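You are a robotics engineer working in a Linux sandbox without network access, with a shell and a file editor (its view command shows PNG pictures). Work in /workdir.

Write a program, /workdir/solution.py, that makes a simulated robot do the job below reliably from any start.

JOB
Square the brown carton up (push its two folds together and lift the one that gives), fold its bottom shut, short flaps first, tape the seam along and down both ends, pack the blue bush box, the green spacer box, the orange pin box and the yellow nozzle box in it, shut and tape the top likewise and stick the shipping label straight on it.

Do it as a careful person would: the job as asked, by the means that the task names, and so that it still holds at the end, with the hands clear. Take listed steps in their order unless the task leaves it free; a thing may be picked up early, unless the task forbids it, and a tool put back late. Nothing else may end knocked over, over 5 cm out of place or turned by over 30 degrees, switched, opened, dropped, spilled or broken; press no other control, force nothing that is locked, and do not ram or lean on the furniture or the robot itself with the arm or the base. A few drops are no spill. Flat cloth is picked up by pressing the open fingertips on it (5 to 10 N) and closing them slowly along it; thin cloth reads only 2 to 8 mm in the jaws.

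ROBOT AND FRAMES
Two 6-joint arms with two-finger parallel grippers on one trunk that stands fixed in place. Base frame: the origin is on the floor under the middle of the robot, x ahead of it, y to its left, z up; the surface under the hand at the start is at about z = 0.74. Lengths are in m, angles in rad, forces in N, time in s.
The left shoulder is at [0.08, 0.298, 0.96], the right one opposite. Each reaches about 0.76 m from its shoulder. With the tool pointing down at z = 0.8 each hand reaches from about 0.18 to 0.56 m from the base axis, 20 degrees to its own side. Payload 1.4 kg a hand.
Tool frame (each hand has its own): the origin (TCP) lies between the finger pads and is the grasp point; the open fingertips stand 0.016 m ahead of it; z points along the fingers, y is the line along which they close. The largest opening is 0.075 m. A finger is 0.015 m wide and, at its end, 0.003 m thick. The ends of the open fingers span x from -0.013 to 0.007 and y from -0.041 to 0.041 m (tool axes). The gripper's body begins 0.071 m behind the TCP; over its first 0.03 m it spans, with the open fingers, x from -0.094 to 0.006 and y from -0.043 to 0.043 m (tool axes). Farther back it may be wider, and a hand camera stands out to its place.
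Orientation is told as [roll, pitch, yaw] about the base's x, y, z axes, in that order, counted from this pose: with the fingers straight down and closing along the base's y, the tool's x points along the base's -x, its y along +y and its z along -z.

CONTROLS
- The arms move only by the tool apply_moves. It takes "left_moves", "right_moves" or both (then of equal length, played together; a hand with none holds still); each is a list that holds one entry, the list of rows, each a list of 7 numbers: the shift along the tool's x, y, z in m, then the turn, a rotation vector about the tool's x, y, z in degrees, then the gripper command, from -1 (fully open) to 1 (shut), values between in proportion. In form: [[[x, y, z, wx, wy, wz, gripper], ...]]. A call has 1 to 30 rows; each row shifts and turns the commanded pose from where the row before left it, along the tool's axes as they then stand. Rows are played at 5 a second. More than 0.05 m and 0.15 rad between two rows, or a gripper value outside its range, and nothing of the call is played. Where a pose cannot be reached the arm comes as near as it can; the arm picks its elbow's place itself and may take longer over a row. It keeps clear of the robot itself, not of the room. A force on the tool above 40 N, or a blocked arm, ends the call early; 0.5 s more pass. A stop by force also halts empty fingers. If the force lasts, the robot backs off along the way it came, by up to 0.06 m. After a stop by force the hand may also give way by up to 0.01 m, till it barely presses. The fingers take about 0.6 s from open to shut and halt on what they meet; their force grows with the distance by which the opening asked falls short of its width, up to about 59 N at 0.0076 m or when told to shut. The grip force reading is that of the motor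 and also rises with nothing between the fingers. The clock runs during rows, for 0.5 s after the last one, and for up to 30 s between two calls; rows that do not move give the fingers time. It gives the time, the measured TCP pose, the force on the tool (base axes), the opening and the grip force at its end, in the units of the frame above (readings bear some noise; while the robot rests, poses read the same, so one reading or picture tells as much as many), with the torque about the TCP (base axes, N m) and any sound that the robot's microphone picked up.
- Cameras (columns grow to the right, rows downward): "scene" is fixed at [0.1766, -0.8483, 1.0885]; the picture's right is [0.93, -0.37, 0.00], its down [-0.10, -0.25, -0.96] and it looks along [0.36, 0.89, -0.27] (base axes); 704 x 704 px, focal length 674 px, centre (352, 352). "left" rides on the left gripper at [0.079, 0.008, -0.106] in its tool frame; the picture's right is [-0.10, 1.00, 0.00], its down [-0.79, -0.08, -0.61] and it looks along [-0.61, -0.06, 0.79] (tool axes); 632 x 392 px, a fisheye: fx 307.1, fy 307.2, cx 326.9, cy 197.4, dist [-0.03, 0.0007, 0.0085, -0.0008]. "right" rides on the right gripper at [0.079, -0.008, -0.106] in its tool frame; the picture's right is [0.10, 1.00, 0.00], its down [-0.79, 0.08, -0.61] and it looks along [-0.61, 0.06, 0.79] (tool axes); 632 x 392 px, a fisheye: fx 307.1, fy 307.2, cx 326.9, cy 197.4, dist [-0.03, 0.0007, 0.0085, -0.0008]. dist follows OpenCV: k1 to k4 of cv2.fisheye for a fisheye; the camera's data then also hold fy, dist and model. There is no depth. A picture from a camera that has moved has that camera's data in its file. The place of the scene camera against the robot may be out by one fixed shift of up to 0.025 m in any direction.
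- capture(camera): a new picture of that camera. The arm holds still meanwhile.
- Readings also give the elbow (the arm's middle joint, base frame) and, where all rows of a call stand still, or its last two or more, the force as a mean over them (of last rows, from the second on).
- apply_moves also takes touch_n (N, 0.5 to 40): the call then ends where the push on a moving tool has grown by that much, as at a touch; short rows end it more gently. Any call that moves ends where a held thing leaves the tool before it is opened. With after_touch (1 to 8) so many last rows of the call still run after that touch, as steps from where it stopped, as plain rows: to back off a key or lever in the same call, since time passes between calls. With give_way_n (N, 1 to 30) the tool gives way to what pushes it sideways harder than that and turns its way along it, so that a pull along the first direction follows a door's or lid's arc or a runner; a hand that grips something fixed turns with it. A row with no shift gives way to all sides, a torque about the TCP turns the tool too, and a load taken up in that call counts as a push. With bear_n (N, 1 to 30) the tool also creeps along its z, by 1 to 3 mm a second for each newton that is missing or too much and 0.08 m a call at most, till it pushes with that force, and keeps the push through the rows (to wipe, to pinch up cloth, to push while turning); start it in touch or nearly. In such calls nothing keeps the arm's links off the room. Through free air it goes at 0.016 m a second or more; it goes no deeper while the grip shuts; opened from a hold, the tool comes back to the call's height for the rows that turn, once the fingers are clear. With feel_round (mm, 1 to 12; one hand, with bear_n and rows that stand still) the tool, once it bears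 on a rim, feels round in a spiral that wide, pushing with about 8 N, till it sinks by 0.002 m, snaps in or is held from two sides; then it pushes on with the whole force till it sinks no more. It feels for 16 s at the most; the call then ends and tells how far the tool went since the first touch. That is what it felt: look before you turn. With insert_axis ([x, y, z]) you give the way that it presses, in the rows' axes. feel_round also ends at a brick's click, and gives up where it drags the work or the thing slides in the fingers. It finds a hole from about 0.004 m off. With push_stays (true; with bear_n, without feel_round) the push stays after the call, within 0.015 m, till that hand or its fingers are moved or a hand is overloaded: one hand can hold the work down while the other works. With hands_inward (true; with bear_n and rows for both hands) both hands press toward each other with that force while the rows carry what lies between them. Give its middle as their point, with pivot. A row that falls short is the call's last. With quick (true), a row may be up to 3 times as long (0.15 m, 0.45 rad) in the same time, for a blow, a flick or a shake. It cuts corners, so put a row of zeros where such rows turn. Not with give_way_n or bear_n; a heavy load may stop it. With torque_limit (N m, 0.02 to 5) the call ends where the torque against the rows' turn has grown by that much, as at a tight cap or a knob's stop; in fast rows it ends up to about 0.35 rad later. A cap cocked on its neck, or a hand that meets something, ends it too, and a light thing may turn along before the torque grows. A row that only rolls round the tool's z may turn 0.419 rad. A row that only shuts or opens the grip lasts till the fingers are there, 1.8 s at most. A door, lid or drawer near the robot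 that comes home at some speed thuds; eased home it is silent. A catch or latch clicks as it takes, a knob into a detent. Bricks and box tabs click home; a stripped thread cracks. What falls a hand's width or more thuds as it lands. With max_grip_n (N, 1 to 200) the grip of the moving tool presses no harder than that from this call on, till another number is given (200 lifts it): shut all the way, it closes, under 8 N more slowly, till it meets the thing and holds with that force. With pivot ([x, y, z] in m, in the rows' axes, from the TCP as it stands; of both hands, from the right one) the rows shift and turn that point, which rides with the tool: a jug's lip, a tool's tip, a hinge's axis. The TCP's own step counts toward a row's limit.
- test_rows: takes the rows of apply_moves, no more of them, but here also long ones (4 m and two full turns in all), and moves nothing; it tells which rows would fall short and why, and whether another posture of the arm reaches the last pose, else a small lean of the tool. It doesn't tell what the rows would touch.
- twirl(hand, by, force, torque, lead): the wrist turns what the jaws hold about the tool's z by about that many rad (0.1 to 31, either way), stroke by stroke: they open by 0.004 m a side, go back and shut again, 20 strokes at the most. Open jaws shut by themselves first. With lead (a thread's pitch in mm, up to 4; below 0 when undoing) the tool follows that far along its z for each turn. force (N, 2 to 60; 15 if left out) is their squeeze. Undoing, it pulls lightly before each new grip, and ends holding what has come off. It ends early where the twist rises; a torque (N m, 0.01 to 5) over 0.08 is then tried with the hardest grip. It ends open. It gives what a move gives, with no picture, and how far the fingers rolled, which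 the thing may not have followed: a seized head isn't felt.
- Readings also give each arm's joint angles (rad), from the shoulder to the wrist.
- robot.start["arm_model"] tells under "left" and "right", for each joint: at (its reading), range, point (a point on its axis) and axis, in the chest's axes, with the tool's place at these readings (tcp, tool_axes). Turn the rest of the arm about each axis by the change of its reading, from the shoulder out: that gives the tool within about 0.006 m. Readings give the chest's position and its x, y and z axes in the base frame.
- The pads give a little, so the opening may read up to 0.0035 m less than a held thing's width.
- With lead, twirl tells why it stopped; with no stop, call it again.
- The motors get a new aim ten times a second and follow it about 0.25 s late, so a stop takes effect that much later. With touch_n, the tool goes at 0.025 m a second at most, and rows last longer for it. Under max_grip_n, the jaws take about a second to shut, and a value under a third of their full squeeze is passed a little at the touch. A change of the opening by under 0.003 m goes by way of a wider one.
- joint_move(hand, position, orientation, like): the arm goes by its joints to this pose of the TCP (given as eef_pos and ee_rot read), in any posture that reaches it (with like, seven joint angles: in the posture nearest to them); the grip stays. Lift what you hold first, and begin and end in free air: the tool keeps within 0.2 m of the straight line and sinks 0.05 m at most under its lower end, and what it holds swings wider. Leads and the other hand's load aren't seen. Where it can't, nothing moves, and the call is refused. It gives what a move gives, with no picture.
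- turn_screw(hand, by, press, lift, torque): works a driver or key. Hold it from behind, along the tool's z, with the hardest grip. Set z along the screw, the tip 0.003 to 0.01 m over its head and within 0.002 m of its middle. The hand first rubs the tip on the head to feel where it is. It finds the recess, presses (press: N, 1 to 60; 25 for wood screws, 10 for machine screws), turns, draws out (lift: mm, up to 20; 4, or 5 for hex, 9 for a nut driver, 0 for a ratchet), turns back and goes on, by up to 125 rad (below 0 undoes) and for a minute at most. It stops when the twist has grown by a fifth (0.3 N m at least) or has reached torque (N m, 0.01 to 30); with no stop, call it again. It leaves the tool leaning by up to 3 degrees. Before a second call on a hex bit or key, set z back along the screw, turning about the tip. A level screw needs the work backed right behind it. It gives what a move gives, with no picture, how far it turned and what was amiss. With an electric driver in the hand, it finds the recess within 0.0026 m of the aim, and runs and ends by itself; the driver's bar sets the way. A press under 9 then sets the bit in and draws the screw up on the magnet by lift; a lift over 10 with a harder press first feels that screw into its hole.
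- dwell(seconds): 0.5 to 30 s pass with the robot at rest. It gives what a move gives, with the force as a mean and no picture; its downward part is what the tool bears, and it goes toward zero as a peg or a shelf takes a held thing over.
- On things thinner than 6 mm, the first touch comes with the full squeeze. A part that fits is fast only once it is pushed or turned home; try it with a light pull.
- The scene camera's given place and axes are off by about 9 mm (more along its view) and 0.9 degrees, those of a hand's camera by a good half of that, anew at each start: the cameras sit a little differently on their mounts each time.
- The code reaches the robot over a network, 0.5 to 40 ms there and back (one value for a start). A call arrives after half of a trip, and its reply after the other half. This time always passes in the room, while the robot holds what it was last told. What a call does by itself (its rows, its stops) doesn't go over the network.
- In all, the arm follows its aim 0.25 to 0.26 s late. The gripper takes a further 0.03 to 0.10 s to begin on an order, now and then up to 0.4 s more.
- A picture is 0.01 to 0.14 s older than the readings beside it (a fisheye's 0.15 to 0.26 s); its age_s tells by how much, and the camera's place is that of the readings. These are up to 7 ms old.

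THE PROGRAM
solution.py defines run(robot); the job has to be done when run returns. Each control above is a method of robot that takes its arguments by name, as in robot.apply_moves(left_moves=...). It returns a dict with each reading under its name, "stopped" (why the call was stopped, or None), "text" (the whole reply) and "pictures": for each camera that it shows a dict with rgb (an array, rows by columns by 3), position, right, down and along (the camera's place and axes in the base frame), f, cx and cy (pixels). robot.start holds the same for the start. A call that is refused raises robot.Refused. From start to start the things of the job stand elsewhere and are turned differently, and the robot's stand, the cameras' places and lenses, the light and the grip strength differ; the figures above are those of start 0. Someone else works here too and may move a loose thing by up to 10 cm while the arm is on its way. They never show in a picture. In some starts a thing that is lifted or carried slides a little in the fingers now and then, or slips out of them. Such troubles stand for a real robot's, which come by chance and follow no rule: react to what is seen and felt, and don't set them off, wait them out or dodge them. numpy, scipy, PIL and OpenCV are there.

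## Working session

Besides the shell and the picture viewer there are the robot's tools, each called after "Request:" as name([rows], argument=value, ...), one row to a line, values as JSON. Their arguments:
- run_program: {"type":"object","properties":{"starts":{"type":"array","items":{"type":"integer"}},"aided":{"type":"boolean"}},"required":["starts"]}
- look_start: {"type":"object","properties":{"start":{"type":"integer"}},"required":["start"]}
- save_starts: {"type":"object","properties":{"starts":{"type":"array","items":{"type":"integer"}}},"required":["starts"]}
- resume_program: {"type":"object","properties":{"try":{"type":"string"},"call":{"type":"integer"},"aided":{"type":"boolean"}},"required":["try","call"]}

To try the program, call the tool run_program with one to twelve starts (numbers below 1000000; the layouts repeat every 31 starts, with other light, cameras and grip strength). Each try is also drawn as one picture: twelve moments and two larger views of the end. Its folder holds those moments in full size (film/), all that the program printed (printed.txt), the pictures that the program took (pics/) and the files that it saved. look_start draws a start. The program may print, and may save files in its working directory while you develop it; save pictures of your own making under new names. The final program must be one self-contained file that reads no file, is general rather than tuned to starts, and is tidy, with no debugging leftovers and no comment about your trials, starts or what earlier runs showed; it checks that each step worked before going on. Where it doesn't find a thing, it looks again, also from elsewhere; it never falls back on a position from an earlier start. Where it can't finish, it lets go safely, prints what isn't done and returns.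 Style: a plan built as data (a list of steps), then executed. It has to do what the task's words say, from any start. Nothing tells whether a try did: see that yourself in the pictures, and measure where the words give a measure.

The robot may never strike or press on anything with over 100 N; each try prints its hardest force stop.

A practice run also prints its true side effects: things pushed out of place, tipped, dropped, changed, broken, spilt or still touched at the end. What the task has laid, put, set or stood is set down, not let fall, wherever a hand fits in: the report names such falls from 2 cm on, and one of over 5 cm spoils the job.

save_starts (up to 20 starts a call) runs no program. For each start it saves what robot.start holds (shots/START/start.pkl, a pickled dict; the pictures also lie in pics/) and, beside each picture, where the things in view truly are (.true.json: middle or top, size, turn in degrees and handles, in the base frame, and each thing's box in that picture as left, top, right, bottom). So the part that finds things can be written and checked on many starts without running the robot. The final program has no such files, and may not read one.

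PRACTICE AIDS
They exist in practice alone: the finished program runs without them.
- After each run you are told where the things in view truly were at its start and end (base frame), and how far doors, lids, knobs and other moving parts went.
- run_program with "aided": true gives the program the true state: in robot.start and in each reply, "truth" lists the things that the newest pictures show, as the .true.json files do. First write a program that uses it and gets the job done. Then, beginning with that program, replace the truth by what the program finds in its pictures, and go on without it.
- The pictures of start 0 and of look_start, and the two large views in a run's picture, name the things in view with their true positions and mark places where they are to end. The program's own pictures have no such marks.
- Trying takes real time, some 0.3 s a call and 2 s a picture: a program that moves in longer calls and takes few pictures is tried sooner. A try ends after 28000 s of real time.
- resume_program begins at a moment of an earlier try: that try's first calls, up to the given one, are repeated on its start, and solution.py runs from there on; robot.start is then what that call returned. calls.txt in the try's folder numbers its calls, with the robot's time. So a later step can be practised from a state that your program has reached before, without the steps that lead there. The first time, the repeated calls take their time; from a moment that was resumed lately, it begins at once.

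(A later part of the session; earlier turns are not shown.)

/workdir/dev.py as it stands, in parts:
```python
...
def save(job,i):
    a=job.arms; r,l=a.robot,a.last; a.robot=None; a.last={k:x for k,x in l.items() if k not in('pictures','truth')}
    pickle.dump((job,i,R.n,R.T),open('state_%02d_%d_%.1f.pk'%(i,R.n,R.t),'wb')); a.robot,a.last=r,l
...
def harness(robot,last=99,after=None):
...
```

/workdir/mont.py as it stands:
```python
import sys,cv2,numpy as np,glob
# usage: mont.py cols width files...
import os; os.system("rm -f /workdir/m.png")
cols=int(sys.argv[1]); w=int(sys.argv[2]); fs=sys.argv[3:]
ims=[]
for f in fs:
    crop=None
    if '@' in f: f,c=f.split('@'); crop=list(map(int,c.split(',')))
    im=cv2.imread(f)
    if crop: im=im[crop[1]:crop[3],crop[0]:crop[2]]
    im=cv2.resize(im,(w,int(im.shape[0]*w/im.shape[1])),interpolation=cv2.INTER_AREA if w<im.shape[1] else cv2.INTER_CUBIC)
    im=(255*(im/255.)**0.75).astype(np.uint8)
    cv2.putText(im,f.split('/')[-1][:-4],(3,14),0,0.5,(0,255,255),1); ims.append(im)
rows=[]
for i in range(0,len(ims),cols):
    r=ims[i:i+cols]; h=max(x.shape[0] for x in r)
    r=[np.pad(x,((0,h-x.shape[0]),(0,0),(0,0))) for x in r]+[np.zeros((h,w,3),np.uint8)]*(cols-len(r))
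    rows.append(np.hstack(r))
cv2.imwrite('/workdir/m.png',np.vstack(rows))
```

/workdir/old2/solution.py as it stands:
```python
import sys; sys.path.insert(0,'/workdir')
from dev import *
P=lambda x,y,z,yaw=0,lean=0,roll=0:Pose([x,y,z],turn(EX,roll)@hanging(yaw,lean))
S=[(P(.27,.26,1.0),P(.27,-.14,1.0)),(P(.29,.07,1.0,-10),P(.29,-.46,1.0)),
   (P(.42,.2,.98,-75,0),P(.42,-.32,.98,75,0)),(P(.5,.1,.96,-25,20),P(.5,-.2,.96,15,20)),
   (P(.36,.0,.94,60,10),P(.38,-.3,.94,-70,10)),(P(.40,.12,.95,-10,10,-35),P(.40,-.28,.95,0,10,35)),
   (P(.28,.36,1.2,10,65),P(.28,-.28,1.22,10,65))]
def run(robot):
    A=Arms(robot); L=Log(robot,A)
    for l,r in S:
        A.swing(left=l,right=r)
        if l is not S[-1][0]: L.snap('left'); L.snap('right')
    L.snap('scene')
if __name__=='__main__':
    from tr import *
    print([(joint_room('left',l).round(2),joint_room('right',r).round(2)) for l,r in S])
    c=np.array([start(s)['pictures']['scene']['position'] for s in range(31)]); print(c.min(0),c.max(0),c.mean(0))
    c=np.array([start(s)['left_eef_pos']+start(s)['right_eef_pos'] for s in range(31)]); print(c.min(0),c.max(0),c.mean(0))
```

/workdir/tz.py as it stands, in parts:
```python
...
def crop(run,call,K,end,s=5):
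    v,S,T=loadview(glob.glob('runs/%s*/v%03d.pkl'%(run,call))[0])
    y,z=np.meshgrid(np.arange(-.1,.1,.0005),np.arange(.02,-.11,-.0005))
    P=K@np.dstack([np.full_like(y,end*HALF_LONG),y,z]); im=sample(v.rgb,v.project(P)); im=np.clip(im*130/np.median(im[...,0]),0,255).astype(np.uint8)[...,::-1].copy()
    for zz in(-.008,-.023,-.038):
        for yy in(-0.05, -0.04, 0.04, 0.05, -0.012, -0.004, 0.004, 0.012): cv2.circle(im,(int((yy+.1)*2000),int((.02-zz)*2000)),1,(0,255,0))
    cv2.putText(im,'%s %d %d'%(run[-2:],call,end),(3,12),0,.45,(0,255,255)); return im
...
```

View /workdir/ends.png

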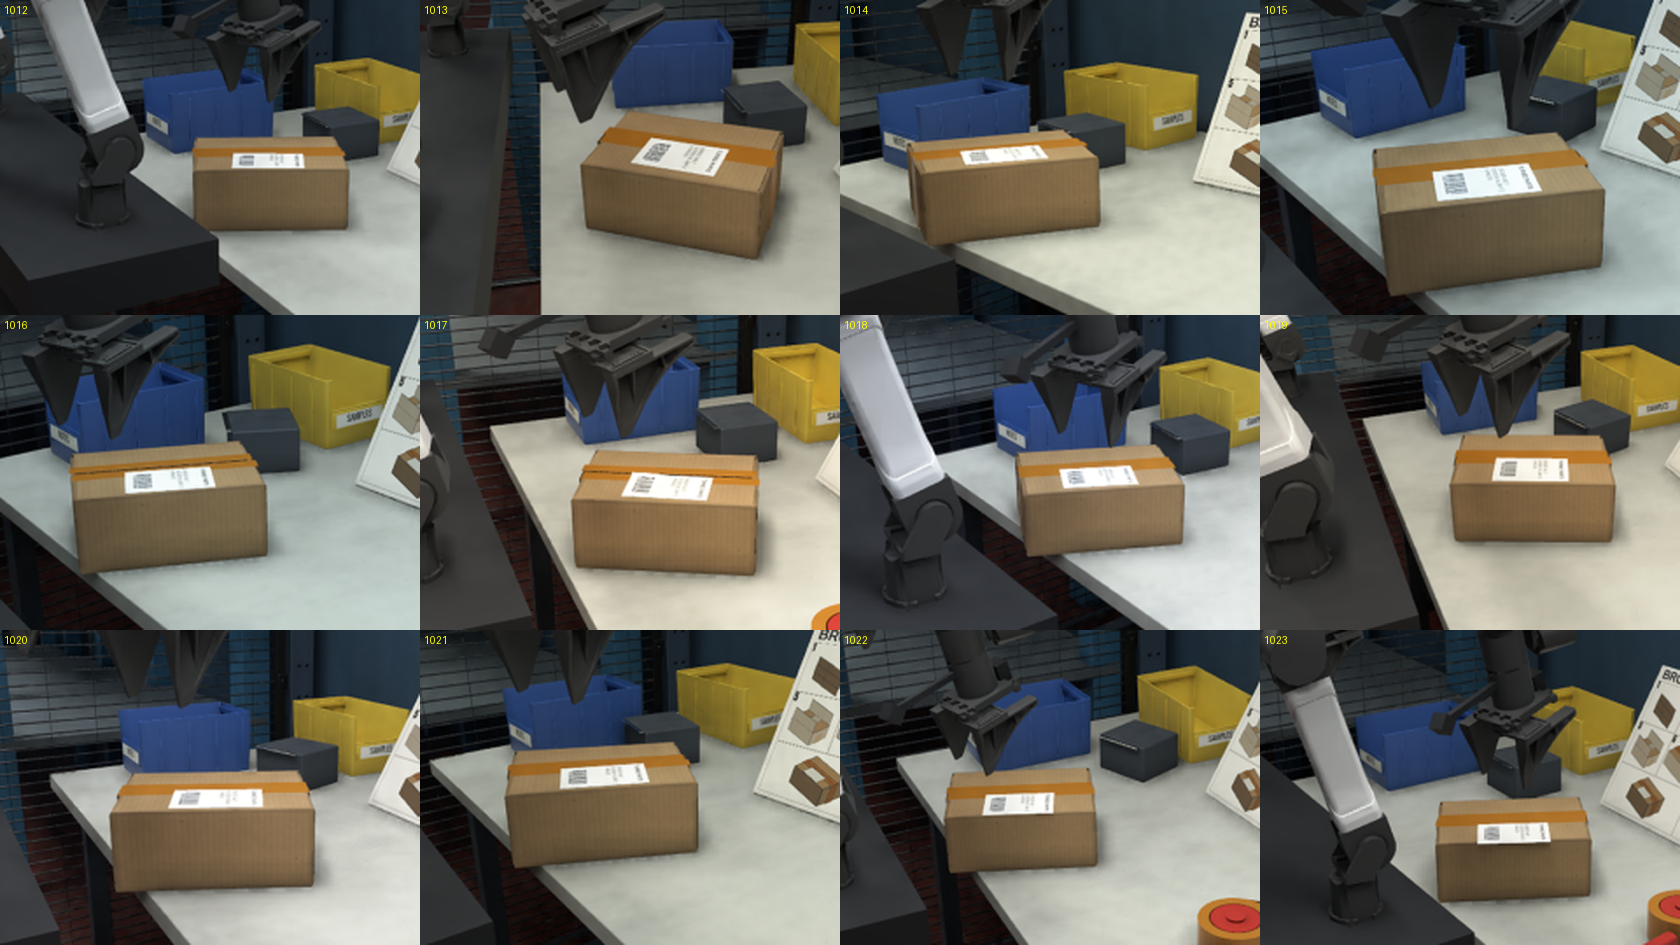

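```bash
cd /workdir && cat src/m_label.py; sed -n '236,345p' src/i_carton.py; grep -n "LABEL" src/d_things.py
```

```text
LABEL_BITE, LABEL_GAP = 0.012, 0.03
LABEL_FREE = LABEL[1] - LABEL[0] - LABEL_BITE
LABEL_SKEWS = (0, -15, 15, -30, 30, 23, -45, 45, 38, -60)
LABEL_SPOT = Pose((0, -0.042, 2 * BOARD - 0.001))


def label_grip(roll, skew, across):
    """The fingers on the label's free end, in the label's axes; their pads bend it without twisting it."""
    return fingertip(vec(LABEL[0] + LABEL_BITE, across, 0), turn(EY, 22 + 0.1 * abs(skew)) @ hanging(skew, 90) @ turn(EZ, roll))


def peeling(label, grip):
    """The hand's way to the label, and up and back with it."""
    return [label @ grip.moved(vec(x, 0, z))
            for x, z in ((-0.04, 0.014), (-0.02, 0.004), (0, 0.003), (0.004, 0.03), (0.02, 0.07), (0.02, 0.11), (-0.03, 0.12))]


def laying(spot, grip):
    """The hand's way down with the label, whose far edge comes to rest first, as far as the gripper keeps off the carton."""
    def sloping(angle):
        return grip.moved(LABEL_FREE * vec(1 - cos(angle), 0, sin(angle)))

    lid, body = Block(LABEL_SPOT.inv(), (*box_area((2 * HALF_LONG, 2 * HALF_SHORT)), -0.1, 2 * BOARD)), gripper_balls(0.0)
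    last = next((angle for angle in range(4, 22) if lid.clearance(carried(sloping(angle), body[body[:, 2] < -0.03])) > 0.002), 22)
    return [spot @ pose for pose in (sloping(42).moved(0.025 * EZ), *map(sloping, (42, 30, 15 + last / 2)),
                                     sloping(last).moved(0.06 * (1 - cos(last)) * EX))]


def leaving(spot, pose):
    """The hand's way out from under the label's end and away from the other arm."""
    return [pose.moved(spot.R @ shift) for shift in ((-0.03, 0, 0.003), (-0.035, 0.06, 0.025))]


def on_label(spot, along, across=0.0, above=0.0):
    return spot @ fingertip(vec(along, across, above), hanging(90, 10))


def lookout(carton):
    return watching("right", carton @ LABEL_SPOT.p, carton @ vec(0.09, -0.15, 0.15))[0]


def lying_label(job, views, guess, leeway):
    """Where a flat label lies, its height within about `leeway` of the guess; None where there is none."""
    shape = Shape(lambda v: placed(*v) @ rectangle(*LABEL), [("white", quads(0, 1))],
                  (*guess.p[:2], guess.yaw, guess.p[2]), (*LOOSE, leeway))
    job.sight.fit(views, [shape], (20, 10, 5, 3))
    return placed(*shape.values) if shape.agreement > 0.6 else None


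def label_slip(job, views, grip):
    """How the label, which droops from the left hand, has slid out and turned about the fingertips."""
    def slid(x, y, yaw, z, twist):
        return placed(x, y, yaw, z).moved(grip @ TIP) @ Pose(R=turn(turn(EY, 24) @ EX, twist)) @ Pose(-(grip @ TIP))

    def build(v):
        slopes = np.array([(cos(angle), 0, -sin(angle)) for angle in vec(0.55, 0.8, 1, 1.1) * v[5]])
        spine = np.cumsum(np.vstack([LABEL[0] * EX, slopes * LABEL[1] / 2]), axis=0)
        return grip.inv() @ slid(*v[:5]) @ np.vstack([spine + y * EY for y in LABEL[2:]])

    parts = [("white", [(i, i + 1, i + 6, i + 5) for i in range(4)])]
    shapes = [Shape(build, parts, (x, y, 0, -0.003, twist, 39), (0.015, 0.015, 10, 0.01, 8, 4), "left")
              for x, y, twist in product((0.006, -0.01), (0.006, -0.014), (-12, 0, 12))]
    for shape in shapes:
        job.sight.fit(views, [shape], (25, 12, 6, 3))
    shape = max(shapes, key=lambda shape: shape.agreement)
    return slid(*shape.values[:5] * (1, 0, 1, 0, 0)) if shape.agreement > 0.55 and shape.doubt[2] < 1.5 else Pose()


def choose_label_grip(bench, carton):
    """The margin and the grip with which the left hand can peel the label off and lay it on a carton that stands there."""
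    others, spot = bench.obstacles("label", "carton"), carton @ LABEL_SPOT
    right_arm = arm_balls("right", on_label(spot, 0.02), 0.0)

    def room(grip):
        ways = ((peeling(bench.feeder.moved(FEEDER[5] * EZ), grip), LABEL_GAP, others + [standing_block(carton, 0, 2 * HALF_SHUT)]),
                (laying(spot, grip), 0.0, others))
        between_arms = ball_gap(arm_balls("left", leaving(spot, spot @ grip)[0], 0.0), right_arm) - 0.012
        return min(between_arms, *(margin("left", pose, gap, obstacles) for way, gap, obstacles in ways for pose in way))

    grips = (label_grip(roll, skew, across - 0.0004 * skew) for across, skew, roll in product((0, 0.012, -0.012), LABEL_SKEWS, (90, -90))
             if abs(across - 0.0004 * skew) < 0.026)
    return first_good(((room(grip), grip) for grip in grips), 0.015)


def drag_carton(job, goal):
    """Slide the shut carton along with the right hand's fingertips pressed on its top."""
    arms, bench = job.arms, job.bench
    touch = fingertip(2 * BOARD * EZ, hanging(35, 8))
    job.travel("right", (bench.standing @ touch).moved(0.07 * EZ), OPENING)
    find_carton(job, SHUT)
    start = bench.standing
    arms.go("right", (start @ touch).moved(0.02 * EZ))
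    met = start.inv() @ arms.bear("right", start @ touch, -10 * EZ)
    pull = 4 * (goal.p - start.p) / max(start.apart(goal)[0], 0.04) - 10 * EZ
    arms.go("right", *(loaded("right", start.toward(goal, share) @ met, pull) for share in np.linspace(0, 1, 6)),
            loaded("right", goal @ met, -5 * EZ), goal @ met, (goal @ met).moved(0.11 * EZ), speed=0.07, spin=25)
    bench.stand(goal, SHUT)
    find_carton(job, SHUT)


def clear_way_to_label(job):
    """Slide the carton aside, if the left hand needs its room to get at the label."""
    bench = job.bench
    places = [placed(bench.work.p[0], bench.work.p[1] - shift, bench.work.yaw - angle, bench.standing.p[2])
              for angle in (0, 16, 32) for shift in (0.06, 0.1, 0.13, 0.16)]
    for _ in range(3):
        now = choose_label_grip(bench, bench.standing)[0]
        if now > 0.004:
            return
        free = (p for p in places if min(thing.clearance(standing_block(p).rim()) for thing in bench.fixtures()) > 0.03)
        room, goal = first_good(((choose_label_grip(bench, place.moved(0.025 * EY))[0], place) for place in free), 0.015)
        if room < now + 0.004:
            return
        drag_carton(job, goal)


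def take_label(job):
    """Pinch the label's free end and peel it off the feeder; returns how it sits in the left hand."""
    arms, bench = job.arms, job.bench
    for _ in range(5):
        job.go_and_see("left", bench.feeder.p + FEEDER[5] * EZ, 0.26)
        bench.feeder = job.find("feeder", "left", bench.feeder)
        clear_way_to_label(job)
        job.travel("right", lookout(bench.standing).moved(-0.08 * EY), OPENING)
        label, grip = bench.feeder.moved(FEEDER[5] * EZ), choose_label_grip(bench, bench.standing)[1]
        job.travel("left", peeling(label, grip)[-1], LABEL_GAP)
        views = job.sight.look("left")
        shape = feeder_shape((*label.p[:2], label.yaw))
        job.sight.fit(views, [shape])
        if shape.agreement < 0.25 or shape.place.apart(bench.feeder)[0] > 0.02:
            continue
        label = shape.place.moved(FEEDER[5] * EZ)
        way = peeling(lying_label(job, views, label, 0.006) or label, grip)
        arms.go("left", way[0], speed=0.12)
        arms.play([{"left": way[1]}, {"left": way[2]}, {"left_gap": 0.0, "rows": 5}], speed=0.06)
        if arms.width("left") < 0.002:
            arms.go("left", *way[3:], speed=0.05)
            if evidence(job.sight.look("left"), "dark", label @ level_grid((-0.02, 0.05, -0.033, 0.033), 0)).mean() > -0.1:
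                return grip
        arms.play([{"left_gap": LABEL_GAP, "rows": 3}, {"left": way[0]}], speed=0.06)
    raise Failed("the label cannot be taken")


def stick_label(job):
    """Lay the label along one top flap, hold it down while the left hand lets go, and press it on all over."""
    arms, bench = job.arms, job.bench
    grip = take_label(job)
    job.travel("left", laying(bench.standing @ LABEL_SPOT, grip)[0].moved(0.02 * EZ))
    arms.play([{"left": laying(bench.standing @ LABEL_SPOT, grip)[0], "right": lookout(bench.standing)}], speed=0.1)
    views = job.sight.look("right", "scene")
    find_carton(job, SHUT, views=views, free=("right",))
    spot = bench.standing @ LABEL_SPOT
    way = laying(spot, label_slip(job, views, grip).inv() @ grip)
    arms.go("left", *way, speed=0.05)
    arms.go("right", on_label(spot, 0.045, 0, 0.03), gap=0.0)
    met = arms.bear("right", on_label(spot, 0.045), -7 * EZ)
    spot = spot.moved(met.p - on_label(spot, 0.045).p)

    def dab(*at):
        return [on_label(spot, *at, 0.012), *[loaded("right", on_label(spot, *at), -9 * EZ)] * 3, on_label(spot, *at, 0.012)]

    arms.go("right", dab(0.045)[-1], *dab(0.02)[:-1], speed=0.08)
    out, away = leaving(spot, way[-1])
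    arms.play([{"left_gap": 0.012, "rows": 3}])
    arms.play([{"left": out, "speed": 0.03}, {"left": away}])
    job.travel("left", resting("left"), OPENING)
    arms.play([{"right": on_label(spot, 0.02, 0, 0.02), "rows": 3}, {"right_gap": 0.049, "rows": 3}])
    arms.go("right", *(pose for at in product((0.02, 0, -0.02), (0, -0.026, 0.026)) for pose in dab(*at)), speed=0.08)
    arms.go("right", lookout(bench.standing), gap=OPENING)
    views = job.sight.look("right", "scene")
    find_carton(job, SHUT, views=views)
    label = lying_label(job, views, bench.standing @ LABEL_SPOT, 0.002)
    if not label or abs(wrap(label.yaw - bench.standing.yaw)) > 5:
        raise Failed("the label does not lie straight on the carton")


def stand_clear(job):
    """Put down what is still held, and take both hands out of the way."""
    arms, bench = job.arms, job.bench
    if bench.gun_home and not bench.gun and holds_gun(job):
        lay_gun(job, *bench.gun_taken)
    for h in HANDS:
        if job.loads[h] is not None and not job.has_lost(h):
            arms.go(h, arms.aim(h).moved((TABLE + 0.03 - arms.aim(h).p[2]) * EZ), touch_n=10)
        job.loads[h] = None
        arms.play([{h + "_gap": min(OPENING, arms.width(h) + 0.015), "rows": 3}])
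        job.travel(h, resting(h), OPENING)
        find_flat(job)
    raise Failed("the carton does not open")


def rolling(shape, start, end, obstacles):
    """The margin left and the hands' poses as they close in on the carton, roll it a quarter turn and leave it."""
    corners = start.inv() @ shape.build(shape.values)
    half = HALF_LONG if np.ptp(corners[:, 1]) > HALF_LONG + HALF_SHORT else HALF_SHORT
    way = [(start, 0, 0.022), (start, 0, 0)]
    for share in np.linspace(0, 1, 7):
        place = start.toward(end, share)
        place.p[2] = TABLE + 0.018 - np.min(corners @ turn(EY, 90 * share)[2])
        way.append((place, 90 * share, 0))
    way += [(end, 90, 0), (end, 90, 0.022)]

    def track(hand, style):
        slant, pitch, share = style
        return [clamp(hand, place, half + off, pitch - share * rolled, slant) for place, rolled, off in way]

    best = {h: best_of(h, CLAMP_STYLES[h], partial(track, h), obstacles, CLAMP_GAPS[h], 0.015) for h in HANDS}
    return min(room for room, _ in best.values()), (end, {h: track(h, best[h][1]) for h in HANDS})


def roll(arms, tracks, force):
    """Clamp the carton, closing in further by what the hands found missing, and lead them along their tracks."""
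    def across(leg):
        return leg["right"] @ TIP - leg["left"] @ TIP

    def clamping(leg, deeper=0.0, **pace):
        inward = {h: SIDE[h] * unit(across(leg)) for h in HANDS}
        return {**{h: loaded(h, leg[h].moved(deeper * inward[h]), force * inward[h]) for h in HANDS}, **pace}

    free = [dict(zip(tracks, poses)) for poses in zip(*tracks.values())]
    arms.play([free[1], clamping(free[1], rows=3)], speed=0.1)
    missing = np.linalg.norm(across(free[1])) - np.linalg.norm(across({h: arms.pose(h) for h in HANDS}))
    held = partial(clamping, deeper=np.clip(missing / 2, 0, 0.008))
    if arms.play([held(free[1], rows=2), *map(held, free[2:-2]), held(free[-2], speed=0.04), *free[-2:]], speed=0.1, spin=25):
        apart = 0.025 * unit(arms.pose("left").p - arms.pose("right").p)
        arms.play([{h: arms.pose(h).moved(SIDE[h] * apart) for h in HANDS}], speed=0.03)


def landing_places(bench, goal):
    nearest = min(0, max(bench.edge + 0.1 - goal.p[0], -0.04))
    return [goal.moved(vec(x, y, 0)).turned(EZ, yaw) for x in (0, nearest) for y in (0, -0.035, -0.07) for yaw in (0, 10, -10)]


def tip_over(job, before, after, grip, goal):
    """Roll the carton a quarter turn away, about the left hand's fingertips, and set it down near the goal.

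    `grip` is where the hands clamp it, from its middle. Returns its shape."""
    bench = job.bench
    obstacles, shape = bench.obstacles("carton"), find_resting(job, bench.carton.pose, before)

    def gripped(shape):
        return shape.place @ Pose(grip + vec(0, -grip[2] * sin(shape.values[3]) * (before is ON_ITS_SIDE), before[1]))

    for attempt in range(6):
        if shape and before is ON_ITS_SIDE and shape.values[3] > 7:
            shape = square_again(job, shape)
        if not shape:
            break
        start = gripped(shape)
        ends = (place @ Pose(turn(EY, 90) @ grip + after[1] * EZ) for place in landing_places(bench, goal))
        end, tracks = first_good((rolling(shape, start, end, obstacles) for end in ends), 0.011)[1]
        job.travel_both({h: tracks[h][0] for h in HANDS}, CLAMP_GAPS)
        shape = find_resting(job, shape.place, before)
        if shape and start.is_near(gripped(shape), 0.01, 0.05):
            force = min(8 + attempt, 11) if before is ON_ITS_SIDE else 12
            roll(job.arms, {h: [gripped(shape) @ start.inv() @ pose if i < 3 else pose for i, pose in enumerate(tracks[h])]
                            for h in HANDS}, force)
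            place = end @ Pose(-turn(EY, 90) @ grip - after[1] * EZ)
            bench.carton = block_round(carton_shape((*place.p[:2], place.yaw), *after))
            views = look_round(job, end.p, 1)
            fits = [fit_carton(job, views, place, *form, shear_spread=20) for form in (after, before)]
            turned = fits[0].agreement > fits[1].agreement
            shape = find_resting(job, place, after if turned else before, views=views)
            if shape and turned:
                return shape
    raise Failed("the carton cannot be turned")


def stand_bottom_up(job):
    bench = job.bench
    goal = placed(bench.work.p[0] + 0.01, (bench.carton.pose.p[1] + bench.work.p[1]) / 2, -12)
    shape = tip_over(job, ON_ITS_SIDE, CROSSWISE, 0.02 * EZ, goal)
    bench.stand(shape.place.turned(EZ, -90).moved((HALF_TUBE + HINGE) * EZ), OPEN)


def turn_over(job):
    """Roll the carton onto its far end, and on from there onto its taped bottom."""
    bench, (x, y, _) = job.bench, job.bench.work.p
    tip_over(job, BOTTOM_UP, ON_ITS_END, 0.005 * EZ, placed(x + 0.025, y, -22))
    shape = tip_over(job, ON_ITS_END, UPRIGHT, -0.025 * EX, placed(x, y, -25))
    bench.bottom_down = True
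    bench.stand(shape.place.moved((HALF_SHUT + HINGE) * EZ), OPEN)
10:LABEL = (-0.057, 0.057, -0.038, 0.038)
112:    corners = np.vstack([block(*FEEDER), rectangle(*LABEL, FEEDER[5])])
117:    top, on_top = FEEDER[5], (FEEDER[0], *LABEL[1:])
118:    return [("white", top, 1, LABEL), ("dark", top, 1.5, FEEDER[:4], on_top)]
```

View /workdir/m.png

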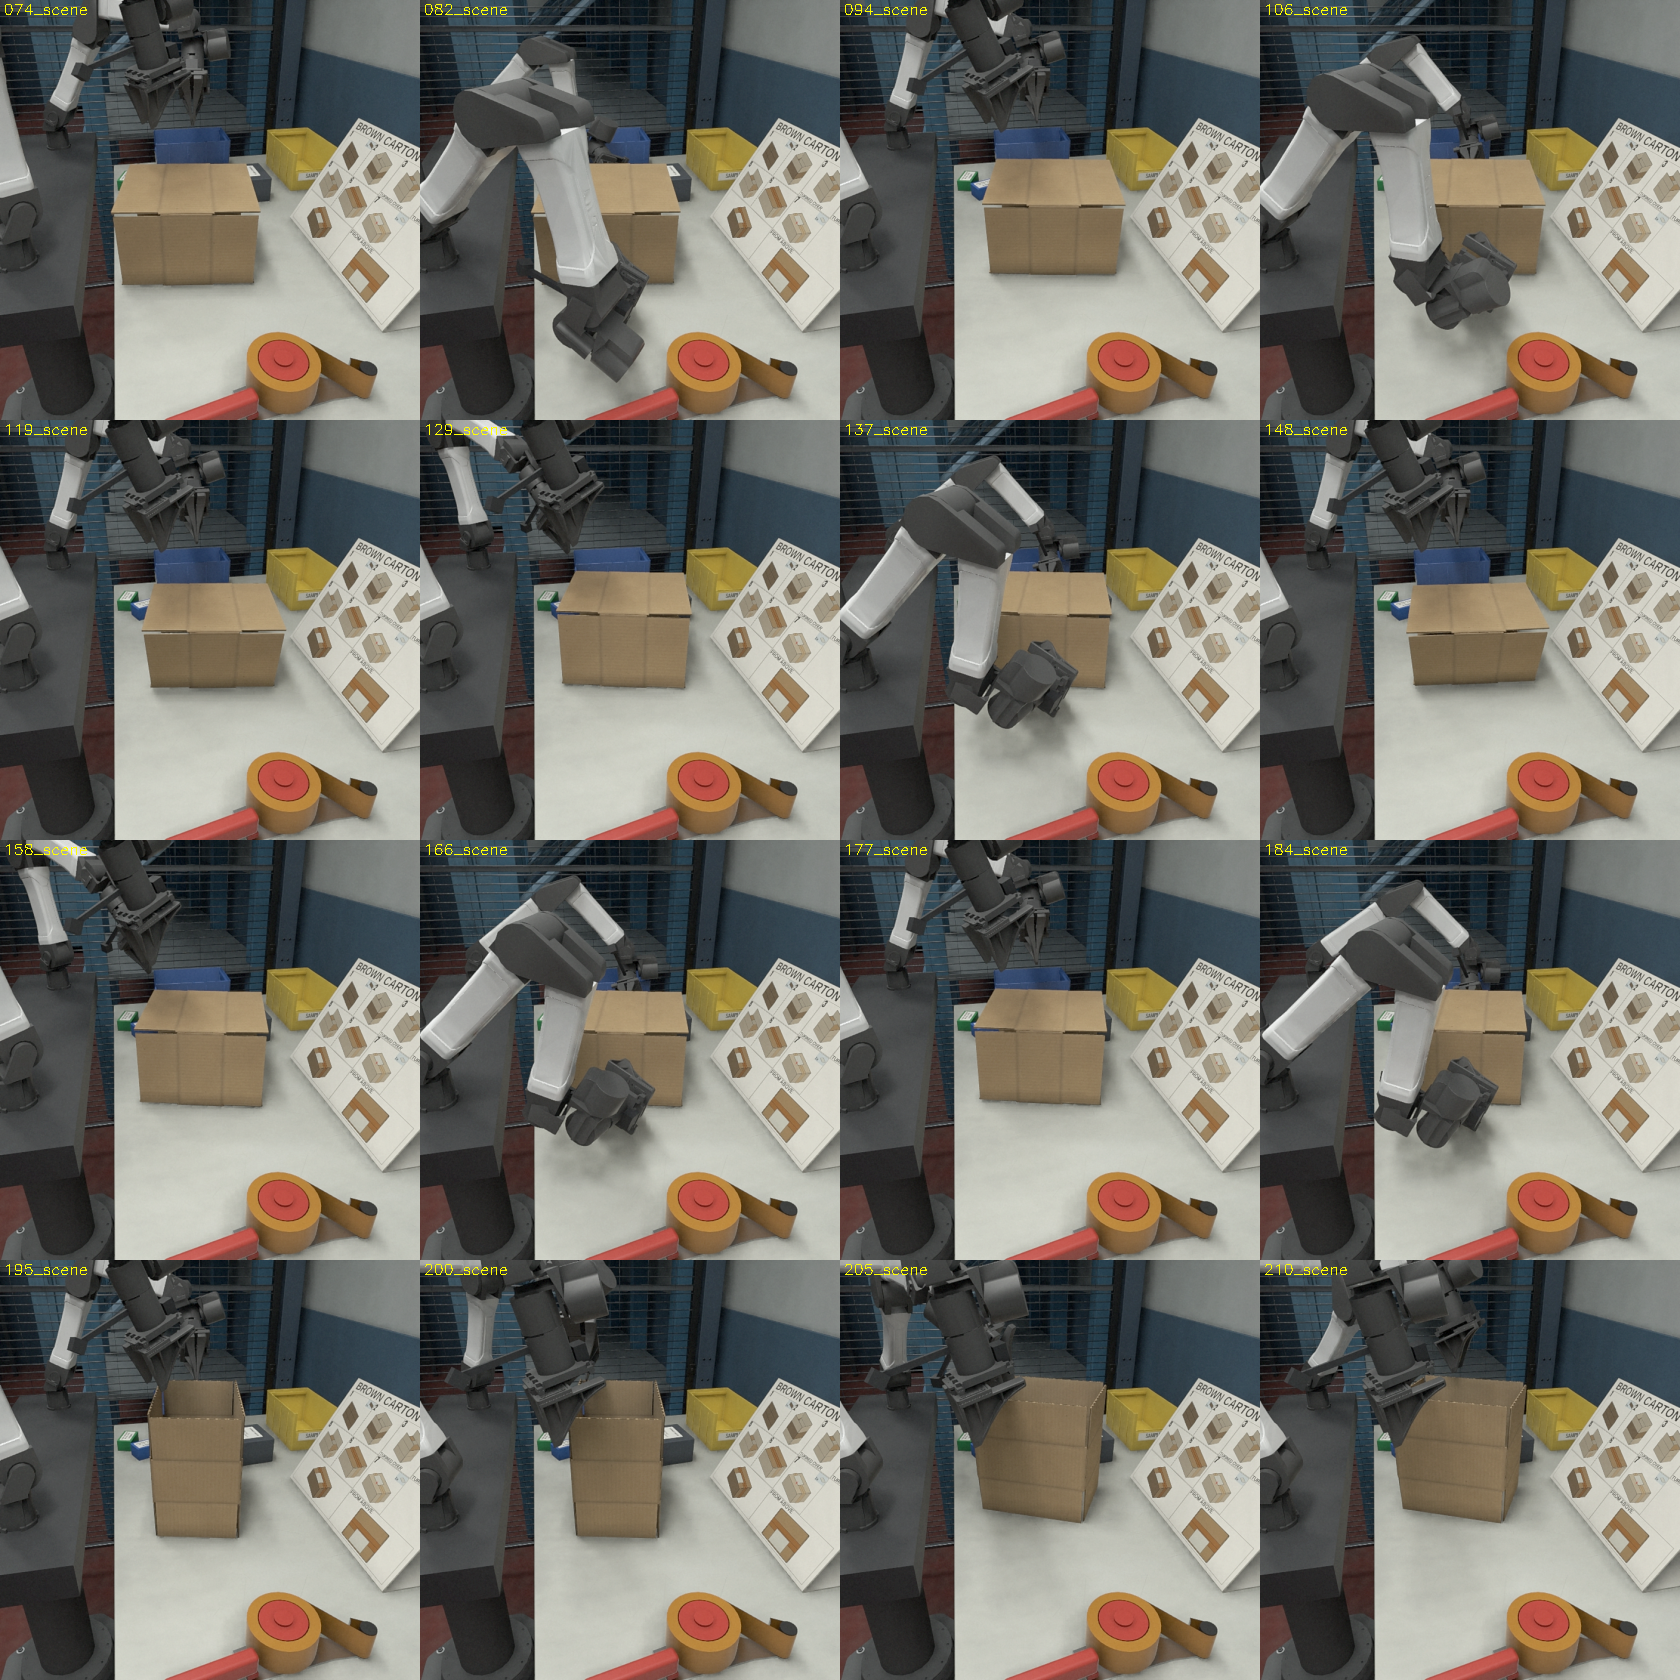

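```bash
cd /workdir && cat h.py; cat dev.py; ls *.png | head -50; ls runs/115_start1023/pics | grep png | tail -14
```

```text
import sys; sys.path.insert(0,'/workdir')
from dev import *
def run(robot): harness(robot)
import glob, os, sys, time, pickle, traceback, shutil
SRC=os.environ.get('SRC','/workdir/src')
_text=''
for _f in sorted(glob.glob(SRC+'/*.py')):
    _t=open(_f).read(); _text+=_t; exec(compile(_t, _f, 'exec'))
del run
np.set_printoptions(precision=3,suppress=True,linewidth=170)
mm=lambda v:'['+' '.join('%d'%round(1000*x) for x in np.ravel(v))+']'
rd=lambda v:'['+' '.join('%d'%round(x) for x in np.ravel(v))+']'
def draw(im,v,pts,col=(0,255,0),s=1,closed=False,pose=None):
    pts=np.array(pts,float)
    if closed: pts=np.vstack([pts,pts[:1]])
    P=np.vstack([np.linspace(a,b,12) for a,b in zip(pts[:-1],pts[1:])])
    uv=(v.project(P,pose)+.5)*s-.5
    cv2.polylines(im,[np.round(np.clip(uv,-5000,5000)*8).astype(np.int32)],False,col,1,cv2.LINE_AA,3)
def canvas(v,s=1): return cv2.resize(np.ascontiguousarray(v.rgb[...,::-1]),None,fx=s,fy=s,interpolation=cv2.INTER_CUBIC)
def overlay(v,shapes,s=1):
    im=canvas(v,s); h=cv2.resize(v.hidden.astype(np.uint8),im.shape[1::-1])>0; im[h]=im[h]*.7
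    for sh in shapes:
        if sh.carrier and not len(sh.values) and sh.carrier!=v.name: continue
        C=sh.build(sh.values); C=v.tools[sh.carrier]@C if sh.carrier else C
        for c,F in sh.parts:
            for f in F: draw(im,v,C[list(f)],s=s,closed=True)
    return im
class Proxy:
    def __init__(s,robot): s.robot,s.start,s.Refused,s.n,s.t=robot,robot.start,robot.Refused,0,robot.start['t']; s.T={}; s.now={}; s.job=None; s.note(robot.start); s.log=open('log.txt','w',1)
    def note(s,r):
        s.t=r.get('t',s.t)
        if r.get('truth'): s.now={x['name']:x for x in r['truth']}; s.T.update(s.now)
    def __getattr__(s,name):
        def call(**k):
            r=getattr(s.robot,name)(**k); s.n+=1; s.note(r)
            who=[f for f in traceback.extract_stack()[:-1] if '/src' in f.filename and 'a_motion' not in f.filename and 'c_fit' not in f.filename or f.filename.endswith('solution.py')]
            o='#%d t%.0f %s'%(s.n,s.t,'>'.join('%s:%d'%(f.name,f.lineno) for f in who[-2:]))
            if name=='capture': r['pictures'][k['camera']]['call']=s.n; s.log.write(o+' '+k['camera']+'\n'); return r
            notes=[l[:130] for l in r['text'].split('\n') if not l.startswith(('left_','right_','t:','chest','stops so')) and 'joints allow' not in l]
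            if [x for x in notes if x not in('heard: rip','heard: snap') and 'as much as was asked' not in x]: s.notes=getattr(s,'__dict__').get('notes',0)+1; s.notes<5 and print('  NOTE',o,' '.join(notes).replace('approached as far as the arm can','').replace('; the commanded pose is now the measured one','')[:120])
            for h in HANDS:
                if h+'_moves' in k: o+=' |%s %s F%s w%.1f'%(h[0],mm(r[h+'_eef_pos']),rd(r[h+'_contact_force']),1000*r[h+'_gripper_width'])
            s.log.write(o+' '+carton_text(s.now)+' '.join(notes)+'\n')
            return r
        return call
def carton_text(T):
    o=''
    for n,x in T.items():
        if n=='brown carton inside': o+='in%s y%s '%(mm(x['top']),x['yaw'])
        elif n=='shipping label' and x['centre'][2]>.83: o+='L%s y%s t%s '%(mm(x['centre']),x['yaw'],x['tilt'])
        elif n=='brown carton': o+='c%s t%s '%(mm(x['centre']),x['tilt'])
    return o+' '.join('%s=%.0f'%(''.join(w[0] for w in n.split()[2:]),x['now']) for n,x in sorted(T.items()) if 'now' in x and (abs(x['now'])>2 or 'right wall' in n) and 'left wall' not in n and 'back wall' not in n)
R=None; DRAWN={}
_view=Sight.view
def view(self,name,picture):
    v=_view(self,name,picture); v.call=picture.get('call',0)
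    if R:
        pickle.dump(dict(name=name,pic=picture,T=R.now,last={k:x for k,x in self.arms.last.items() if k not in('pictures','truth')},errors=self.errors,white=self.white),open('v%03d.pkl'%v.call,'wb'))
        DRAWN[v.call]=(v,{})
    return v
Sight.view=view
_fit=Sight.fit
def fit(self,views,shapes,*a,**k):
    _fit(self,views,shapes,*a,**k)
    if R:
        for v in views:
            for sh in shapes: DRAWN.setdefault(v.call,(v,{}))[1][str(sh.parts)[:40]+str(sh.carrier)]=sh
        if max(sh.agreement for sh in shapes)>.3: R.log.write('   fit '+' '.join('%s %s %s a%.2f n%d'%(sh.parts[0][0],mm(sh.values[:2]),np.round(sh.values[2:],3 if sh.carrier else 0).tolist(),sh.agreement,sh.sought) for sh in shapes if len(sh.values))+'\n')
Sight.fit=fit
def flush():
    for c,(v,sh) in DRAWN.items(): cv2.imwrite('o%03d_%s.png'%(c,v.name),overlay(v,sh.values()))
    DRAWN.clear()
def save(job,i):
    a=job.arms; r,l=a.robot,a.last; a.robot=None; a.last={k:x for k,x in l.items() if k not in('pictures','truth')}
    pickle.dump((job,i,R.n,R.T),open('state_%02d_%d_%.1f.pk'%(i,R.n,R.t),'wb')); a.robot,a.last=r,l
def begin(robot,state=None):
    global R
    R=Proxy(robot); i=0; open('src.txt','w').write(_text)
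    if robot.start['t']>1:
        best=None
        for f in sorted(glob.glob('/workdir/runs/*/state_*.pk')):
            if abs(float(f.split('_')[-1][:-3])-robot.start['t'])<8:
                x=pickle.load(open(f,'rb')); e=sum(np.abs(vec(*x[0].arms.last[h+'_eef_pos'])-robot.start[h+'_eef_pos']).sum() for h in HANDS)+.002*abs(float(f.split('_')[-1][:-3])-robot.start['t'])
                if best is None or e<=best[0]: best=(e,f,x)
        job,i,R.n,T=best[2]; R.T={**T,**R.T}; print('from',best[1][14:],'%.4f'%best[0]); job.arms.robot=R; job.arms.last=robot.start
    else: job=Job(R)
    R.job=job; return job,i
def harness(robot,last=99,after=None):
    job,i=begin(robot)
    try:
        for i in range(i,min(last+1,len(PLAN))):
            title,step,*a=PLAN[i]; R.log.write('== %d %s\n'%(i,title)); step(job,*a); flush()
            job.arms.last=R.dwell(seconds=.5); save(job,i+1); print('%d#%d'%(i,R.n),end=' ')
        if after: after(job,R)
        if last==99: lab(job,'DONE')
    except Failed as e: print('FAILED',i,'#%d'%R.n,e)
    except Exception: print(traceback.format_exc()[-900:])
    flush()
def report(job,name):
    B=job.bench
    if name=='survey': return 'edge %.2f end %.2f bin%s sq%s %d w%s'%(B.edge,B.end,mm(B.bin.p[:2]),mm(B.squaring.p[:2]),round(B.squaring.yaw),mm(B.work.p[:2]))
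    return carton_text(R.now) if name!='make_room' else ''
def state(run,i):
    return pickle.load(open(glob.glob('/workdir/runs/%s*/state_%02d_*'%(run,i))[0],'rb'))
def loadview(f):
    d=pickle.load(open(f,'rb'))
    class X: start=dict(d['last'],pictures={})
    S=Sight(Arms(X)); S.white=d['white']; S.errors=d['errors']; S.arms.offsets={h:S.errors[S.SLOTS[h]][:6] for h in HANDS}
    return S.view(d['name'],d['pic']),S,d['T']
def show(job,tag='',frame=None,hands=HANDS,at=TIP):
    A=job.arms; F=frame or Pose(); o='%s #%d'%(tag,R.n)
    for h in hands:
        m=A.pose(h); p=at[h] if isinstance(at,dict) else at
        o+=' |%s %s r%s F%s'%(h[0],mm(F.inv()@(m@p)),rd(F.R.T@np.degrees(rotvec(m.R@A.aim(h).R.T))),rd(F.R.T@A.force(h)))
    print(o,carton_text(R.now))
def mark(job,i):
    job.arms.last=R.dwell(seconds=.5); save(job,i); print('mark #%d'%R.n)
def snap(job,*cams): job.sight.look(*(cams or ['scene'])); flush()
def ang(n):
    v=[x['now'] for k,x in R.now.items() if k.endswith(n)]
    return v[0] if v else None
FINE={}
_play=Arms.play
def play(self,legs,**k):
    names=[f.name for f in traceback.extract_stack()]
    hit=[n for n in names if n in FINE]
    if not hit or 'swing' in names: return _play(self,legs,**k)
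    for leg in legs:
        r=_play(self,[leg],**k)
        if FINE[hit[-1]]: snap(R.job,*FINE[hit[-1]].split())
        if r: return r
Arms.play=play
_begin=begin
def begin(robot):
    job,i=_begin(robot)
    vars(job.bench).setdefault('flaps',OPEN)
    if job.bench.edge and not getattr(job.bench,'roll',None): job.bench.roll=placed(job.bench.edge+.14,job.bench.gun_home.p[1]-.16,0)
    for k,v in vars(Bench()).items(): vars(job.bench).setdefault(k,v)
    vars(job.arms).setdefault("unsure",set(HANDS))
    return job,i
def true_gun(A,gr):
    x=[x for x in A.last['truth'] if 'gun' in x['name']][0]; G=A.pose('right')@gr.inv()
    def mk(v): return Pose(G.p+v[:3],Rotation.from_rotvec(v[3:]).as_matrix()@G.R)
    def f(v):
        g=mk(v); r=[(g@vec(.0934,.017,0)-x['centre'])/.0003,[(np.degrees(np.arccos(g.R[2,2]))-x['tilt'])/.3,wrap(g.yaw-x['yaw'])/.3*min(1,3*np.hypot(*g.R[:2,0]))],v[:3]/.01,v[3:]/.03]
        if 'handles' in x: r.append((g.p-x['handles'][0])/.0003)
        return np.concatenate(r)
    return mk(least_squares(f,np.zeros(6)).x)
def gs(job,t=''):
    A=job.arms; K=job.bench.standing; gr=TAPING_GRIP
    f=lambda g:'%s s%.0f h%.0f t%.0f'%(mm(g@ROLLER),np.degrees(np.arcsin(g.R[2,2])),np.degrees(np.arcsin(g.R[0,2])),np.degrees(np.arctan2(g.R[0,0],-g.R[2,0])))
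    try: tr=f(K.inv()@true_gun(A,gr))
    except Exception: tr='?'
    c=R.now.get('brown carton')
    o='%s r%s true%s c%s %s'%(t,mm(K.inv()@A.pose('right')@gr.inv()@ROLLER),tr,mm(K.inv()@vec(*c['centre'])) if c else '',A.heard)
    q=arm_posture('right',A.pose('right'))[0]; J=twists('right',q); P=A.pose('right'); g=P@gr.inv()
    tau=STIFFNESS*(arm_posture('right',A.aim('right'))[0]-q)-J@np.r_[GUN_WEIGHT,np.cross(g@GUN_MIDDLE-P.p,GUN_WEIGHT)]
    M=J[:,:3]+np.cross(J[:,3:],g@ROLLER-P.p); w=vec(1,1,1,8,8,8)[:,None]; o+=' E'+rd(K.R.T@np.linalg.lstsq(M*w,tau*w[:,0],rcond=None)[0])
    open('gun.txt','a').write(o+'\n')
def trace_gun():
    _go=Arms.go
    def go(self,hand,*a,**k):
        r=_go(self,hand,*a,**k)
        if 'roll_tape' in [f.name for f in traceback.extract_stack()]: gs(R.job,str(R.n))
        return r
    Arms.go=go
_tc=tape_contrast
def tape_contrast(*a):
    r=_tc(*a)
    if R: R.log.write(('%.2f'%r if r is not None else '-')+' ')
    return r
_it=is_taped
def is_taped(*a):
    r=_it(*a); R.log.write('contrast\n')
    if not r: print('NOT TAPED',end=' ')
    return r
def lab(job,t=''):
    x=R.now.get('shipping label'); K=job.bench.standing
    print(t,R.n,x and '%s %s %s y%.1f t%s %s'%(mm(x['centre']),mm(K.inv()@vec(*x['centre'])),mm(x['size']),wrap(x['yaw']+90-K.yaw,180),x['tilt'],x['foot_top_z']),'tip',mm(K.inv()@job.arms.pose('left')@TIP),'w%.1f'%(1000*job.arms.width('left')),job.arms.heard)
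def trace_roll():
    FINE['roll']=''
    global _play
    p0=_play; rec=[]
    def p(self,legs,**k):
        r=p0(self,legs,**k)
        if 'roll' in [f.name for f in traceback.extract_stack()]:
            rec.append(dict(n=R.n,T=R.now,pose={h:self.pose(h) for h in HANDS},aim={h:self.aim(h) for h in HANDS},F={h:self.force(h) for h in HANDS},w=self.width('right')))
            pickle.dump(rec,open('roll.pk','wb'))
        return r
    _play=p
ends.png
lay.png
m.png
m1.png
m2.png
z.png
588_left.png
589_scene.png
641_left.png
642_right.png
643_scene.png
645_right.png
653_right.png
655_left.png
658_left.png
662_left.png
665_right.png
666_scene.png
680_right.png
681_scene.png
```

```bash
cd /workdir && cat > solution.py <<'E'
import sys; sys.path.insert(0,'/workdir')
from dev import *
def run(robot): harness(robot,3)
E
cd runs/115_start1023/pics; python3 /workdir/mont.py 3 632 655_left.png 658_left.png 662_left.png 665_right.png 680_right.png 000_right.png; python3 - <<'E'
from PIL import Image
a=Image.open('/workdir/runs/115_start1013/pics/074_scene.png'); a.crop((480,190,704,570)).resize((672,1140),Image.LANCZOS).save('/workdir/z.png')
E
```

```text
(no output)
```

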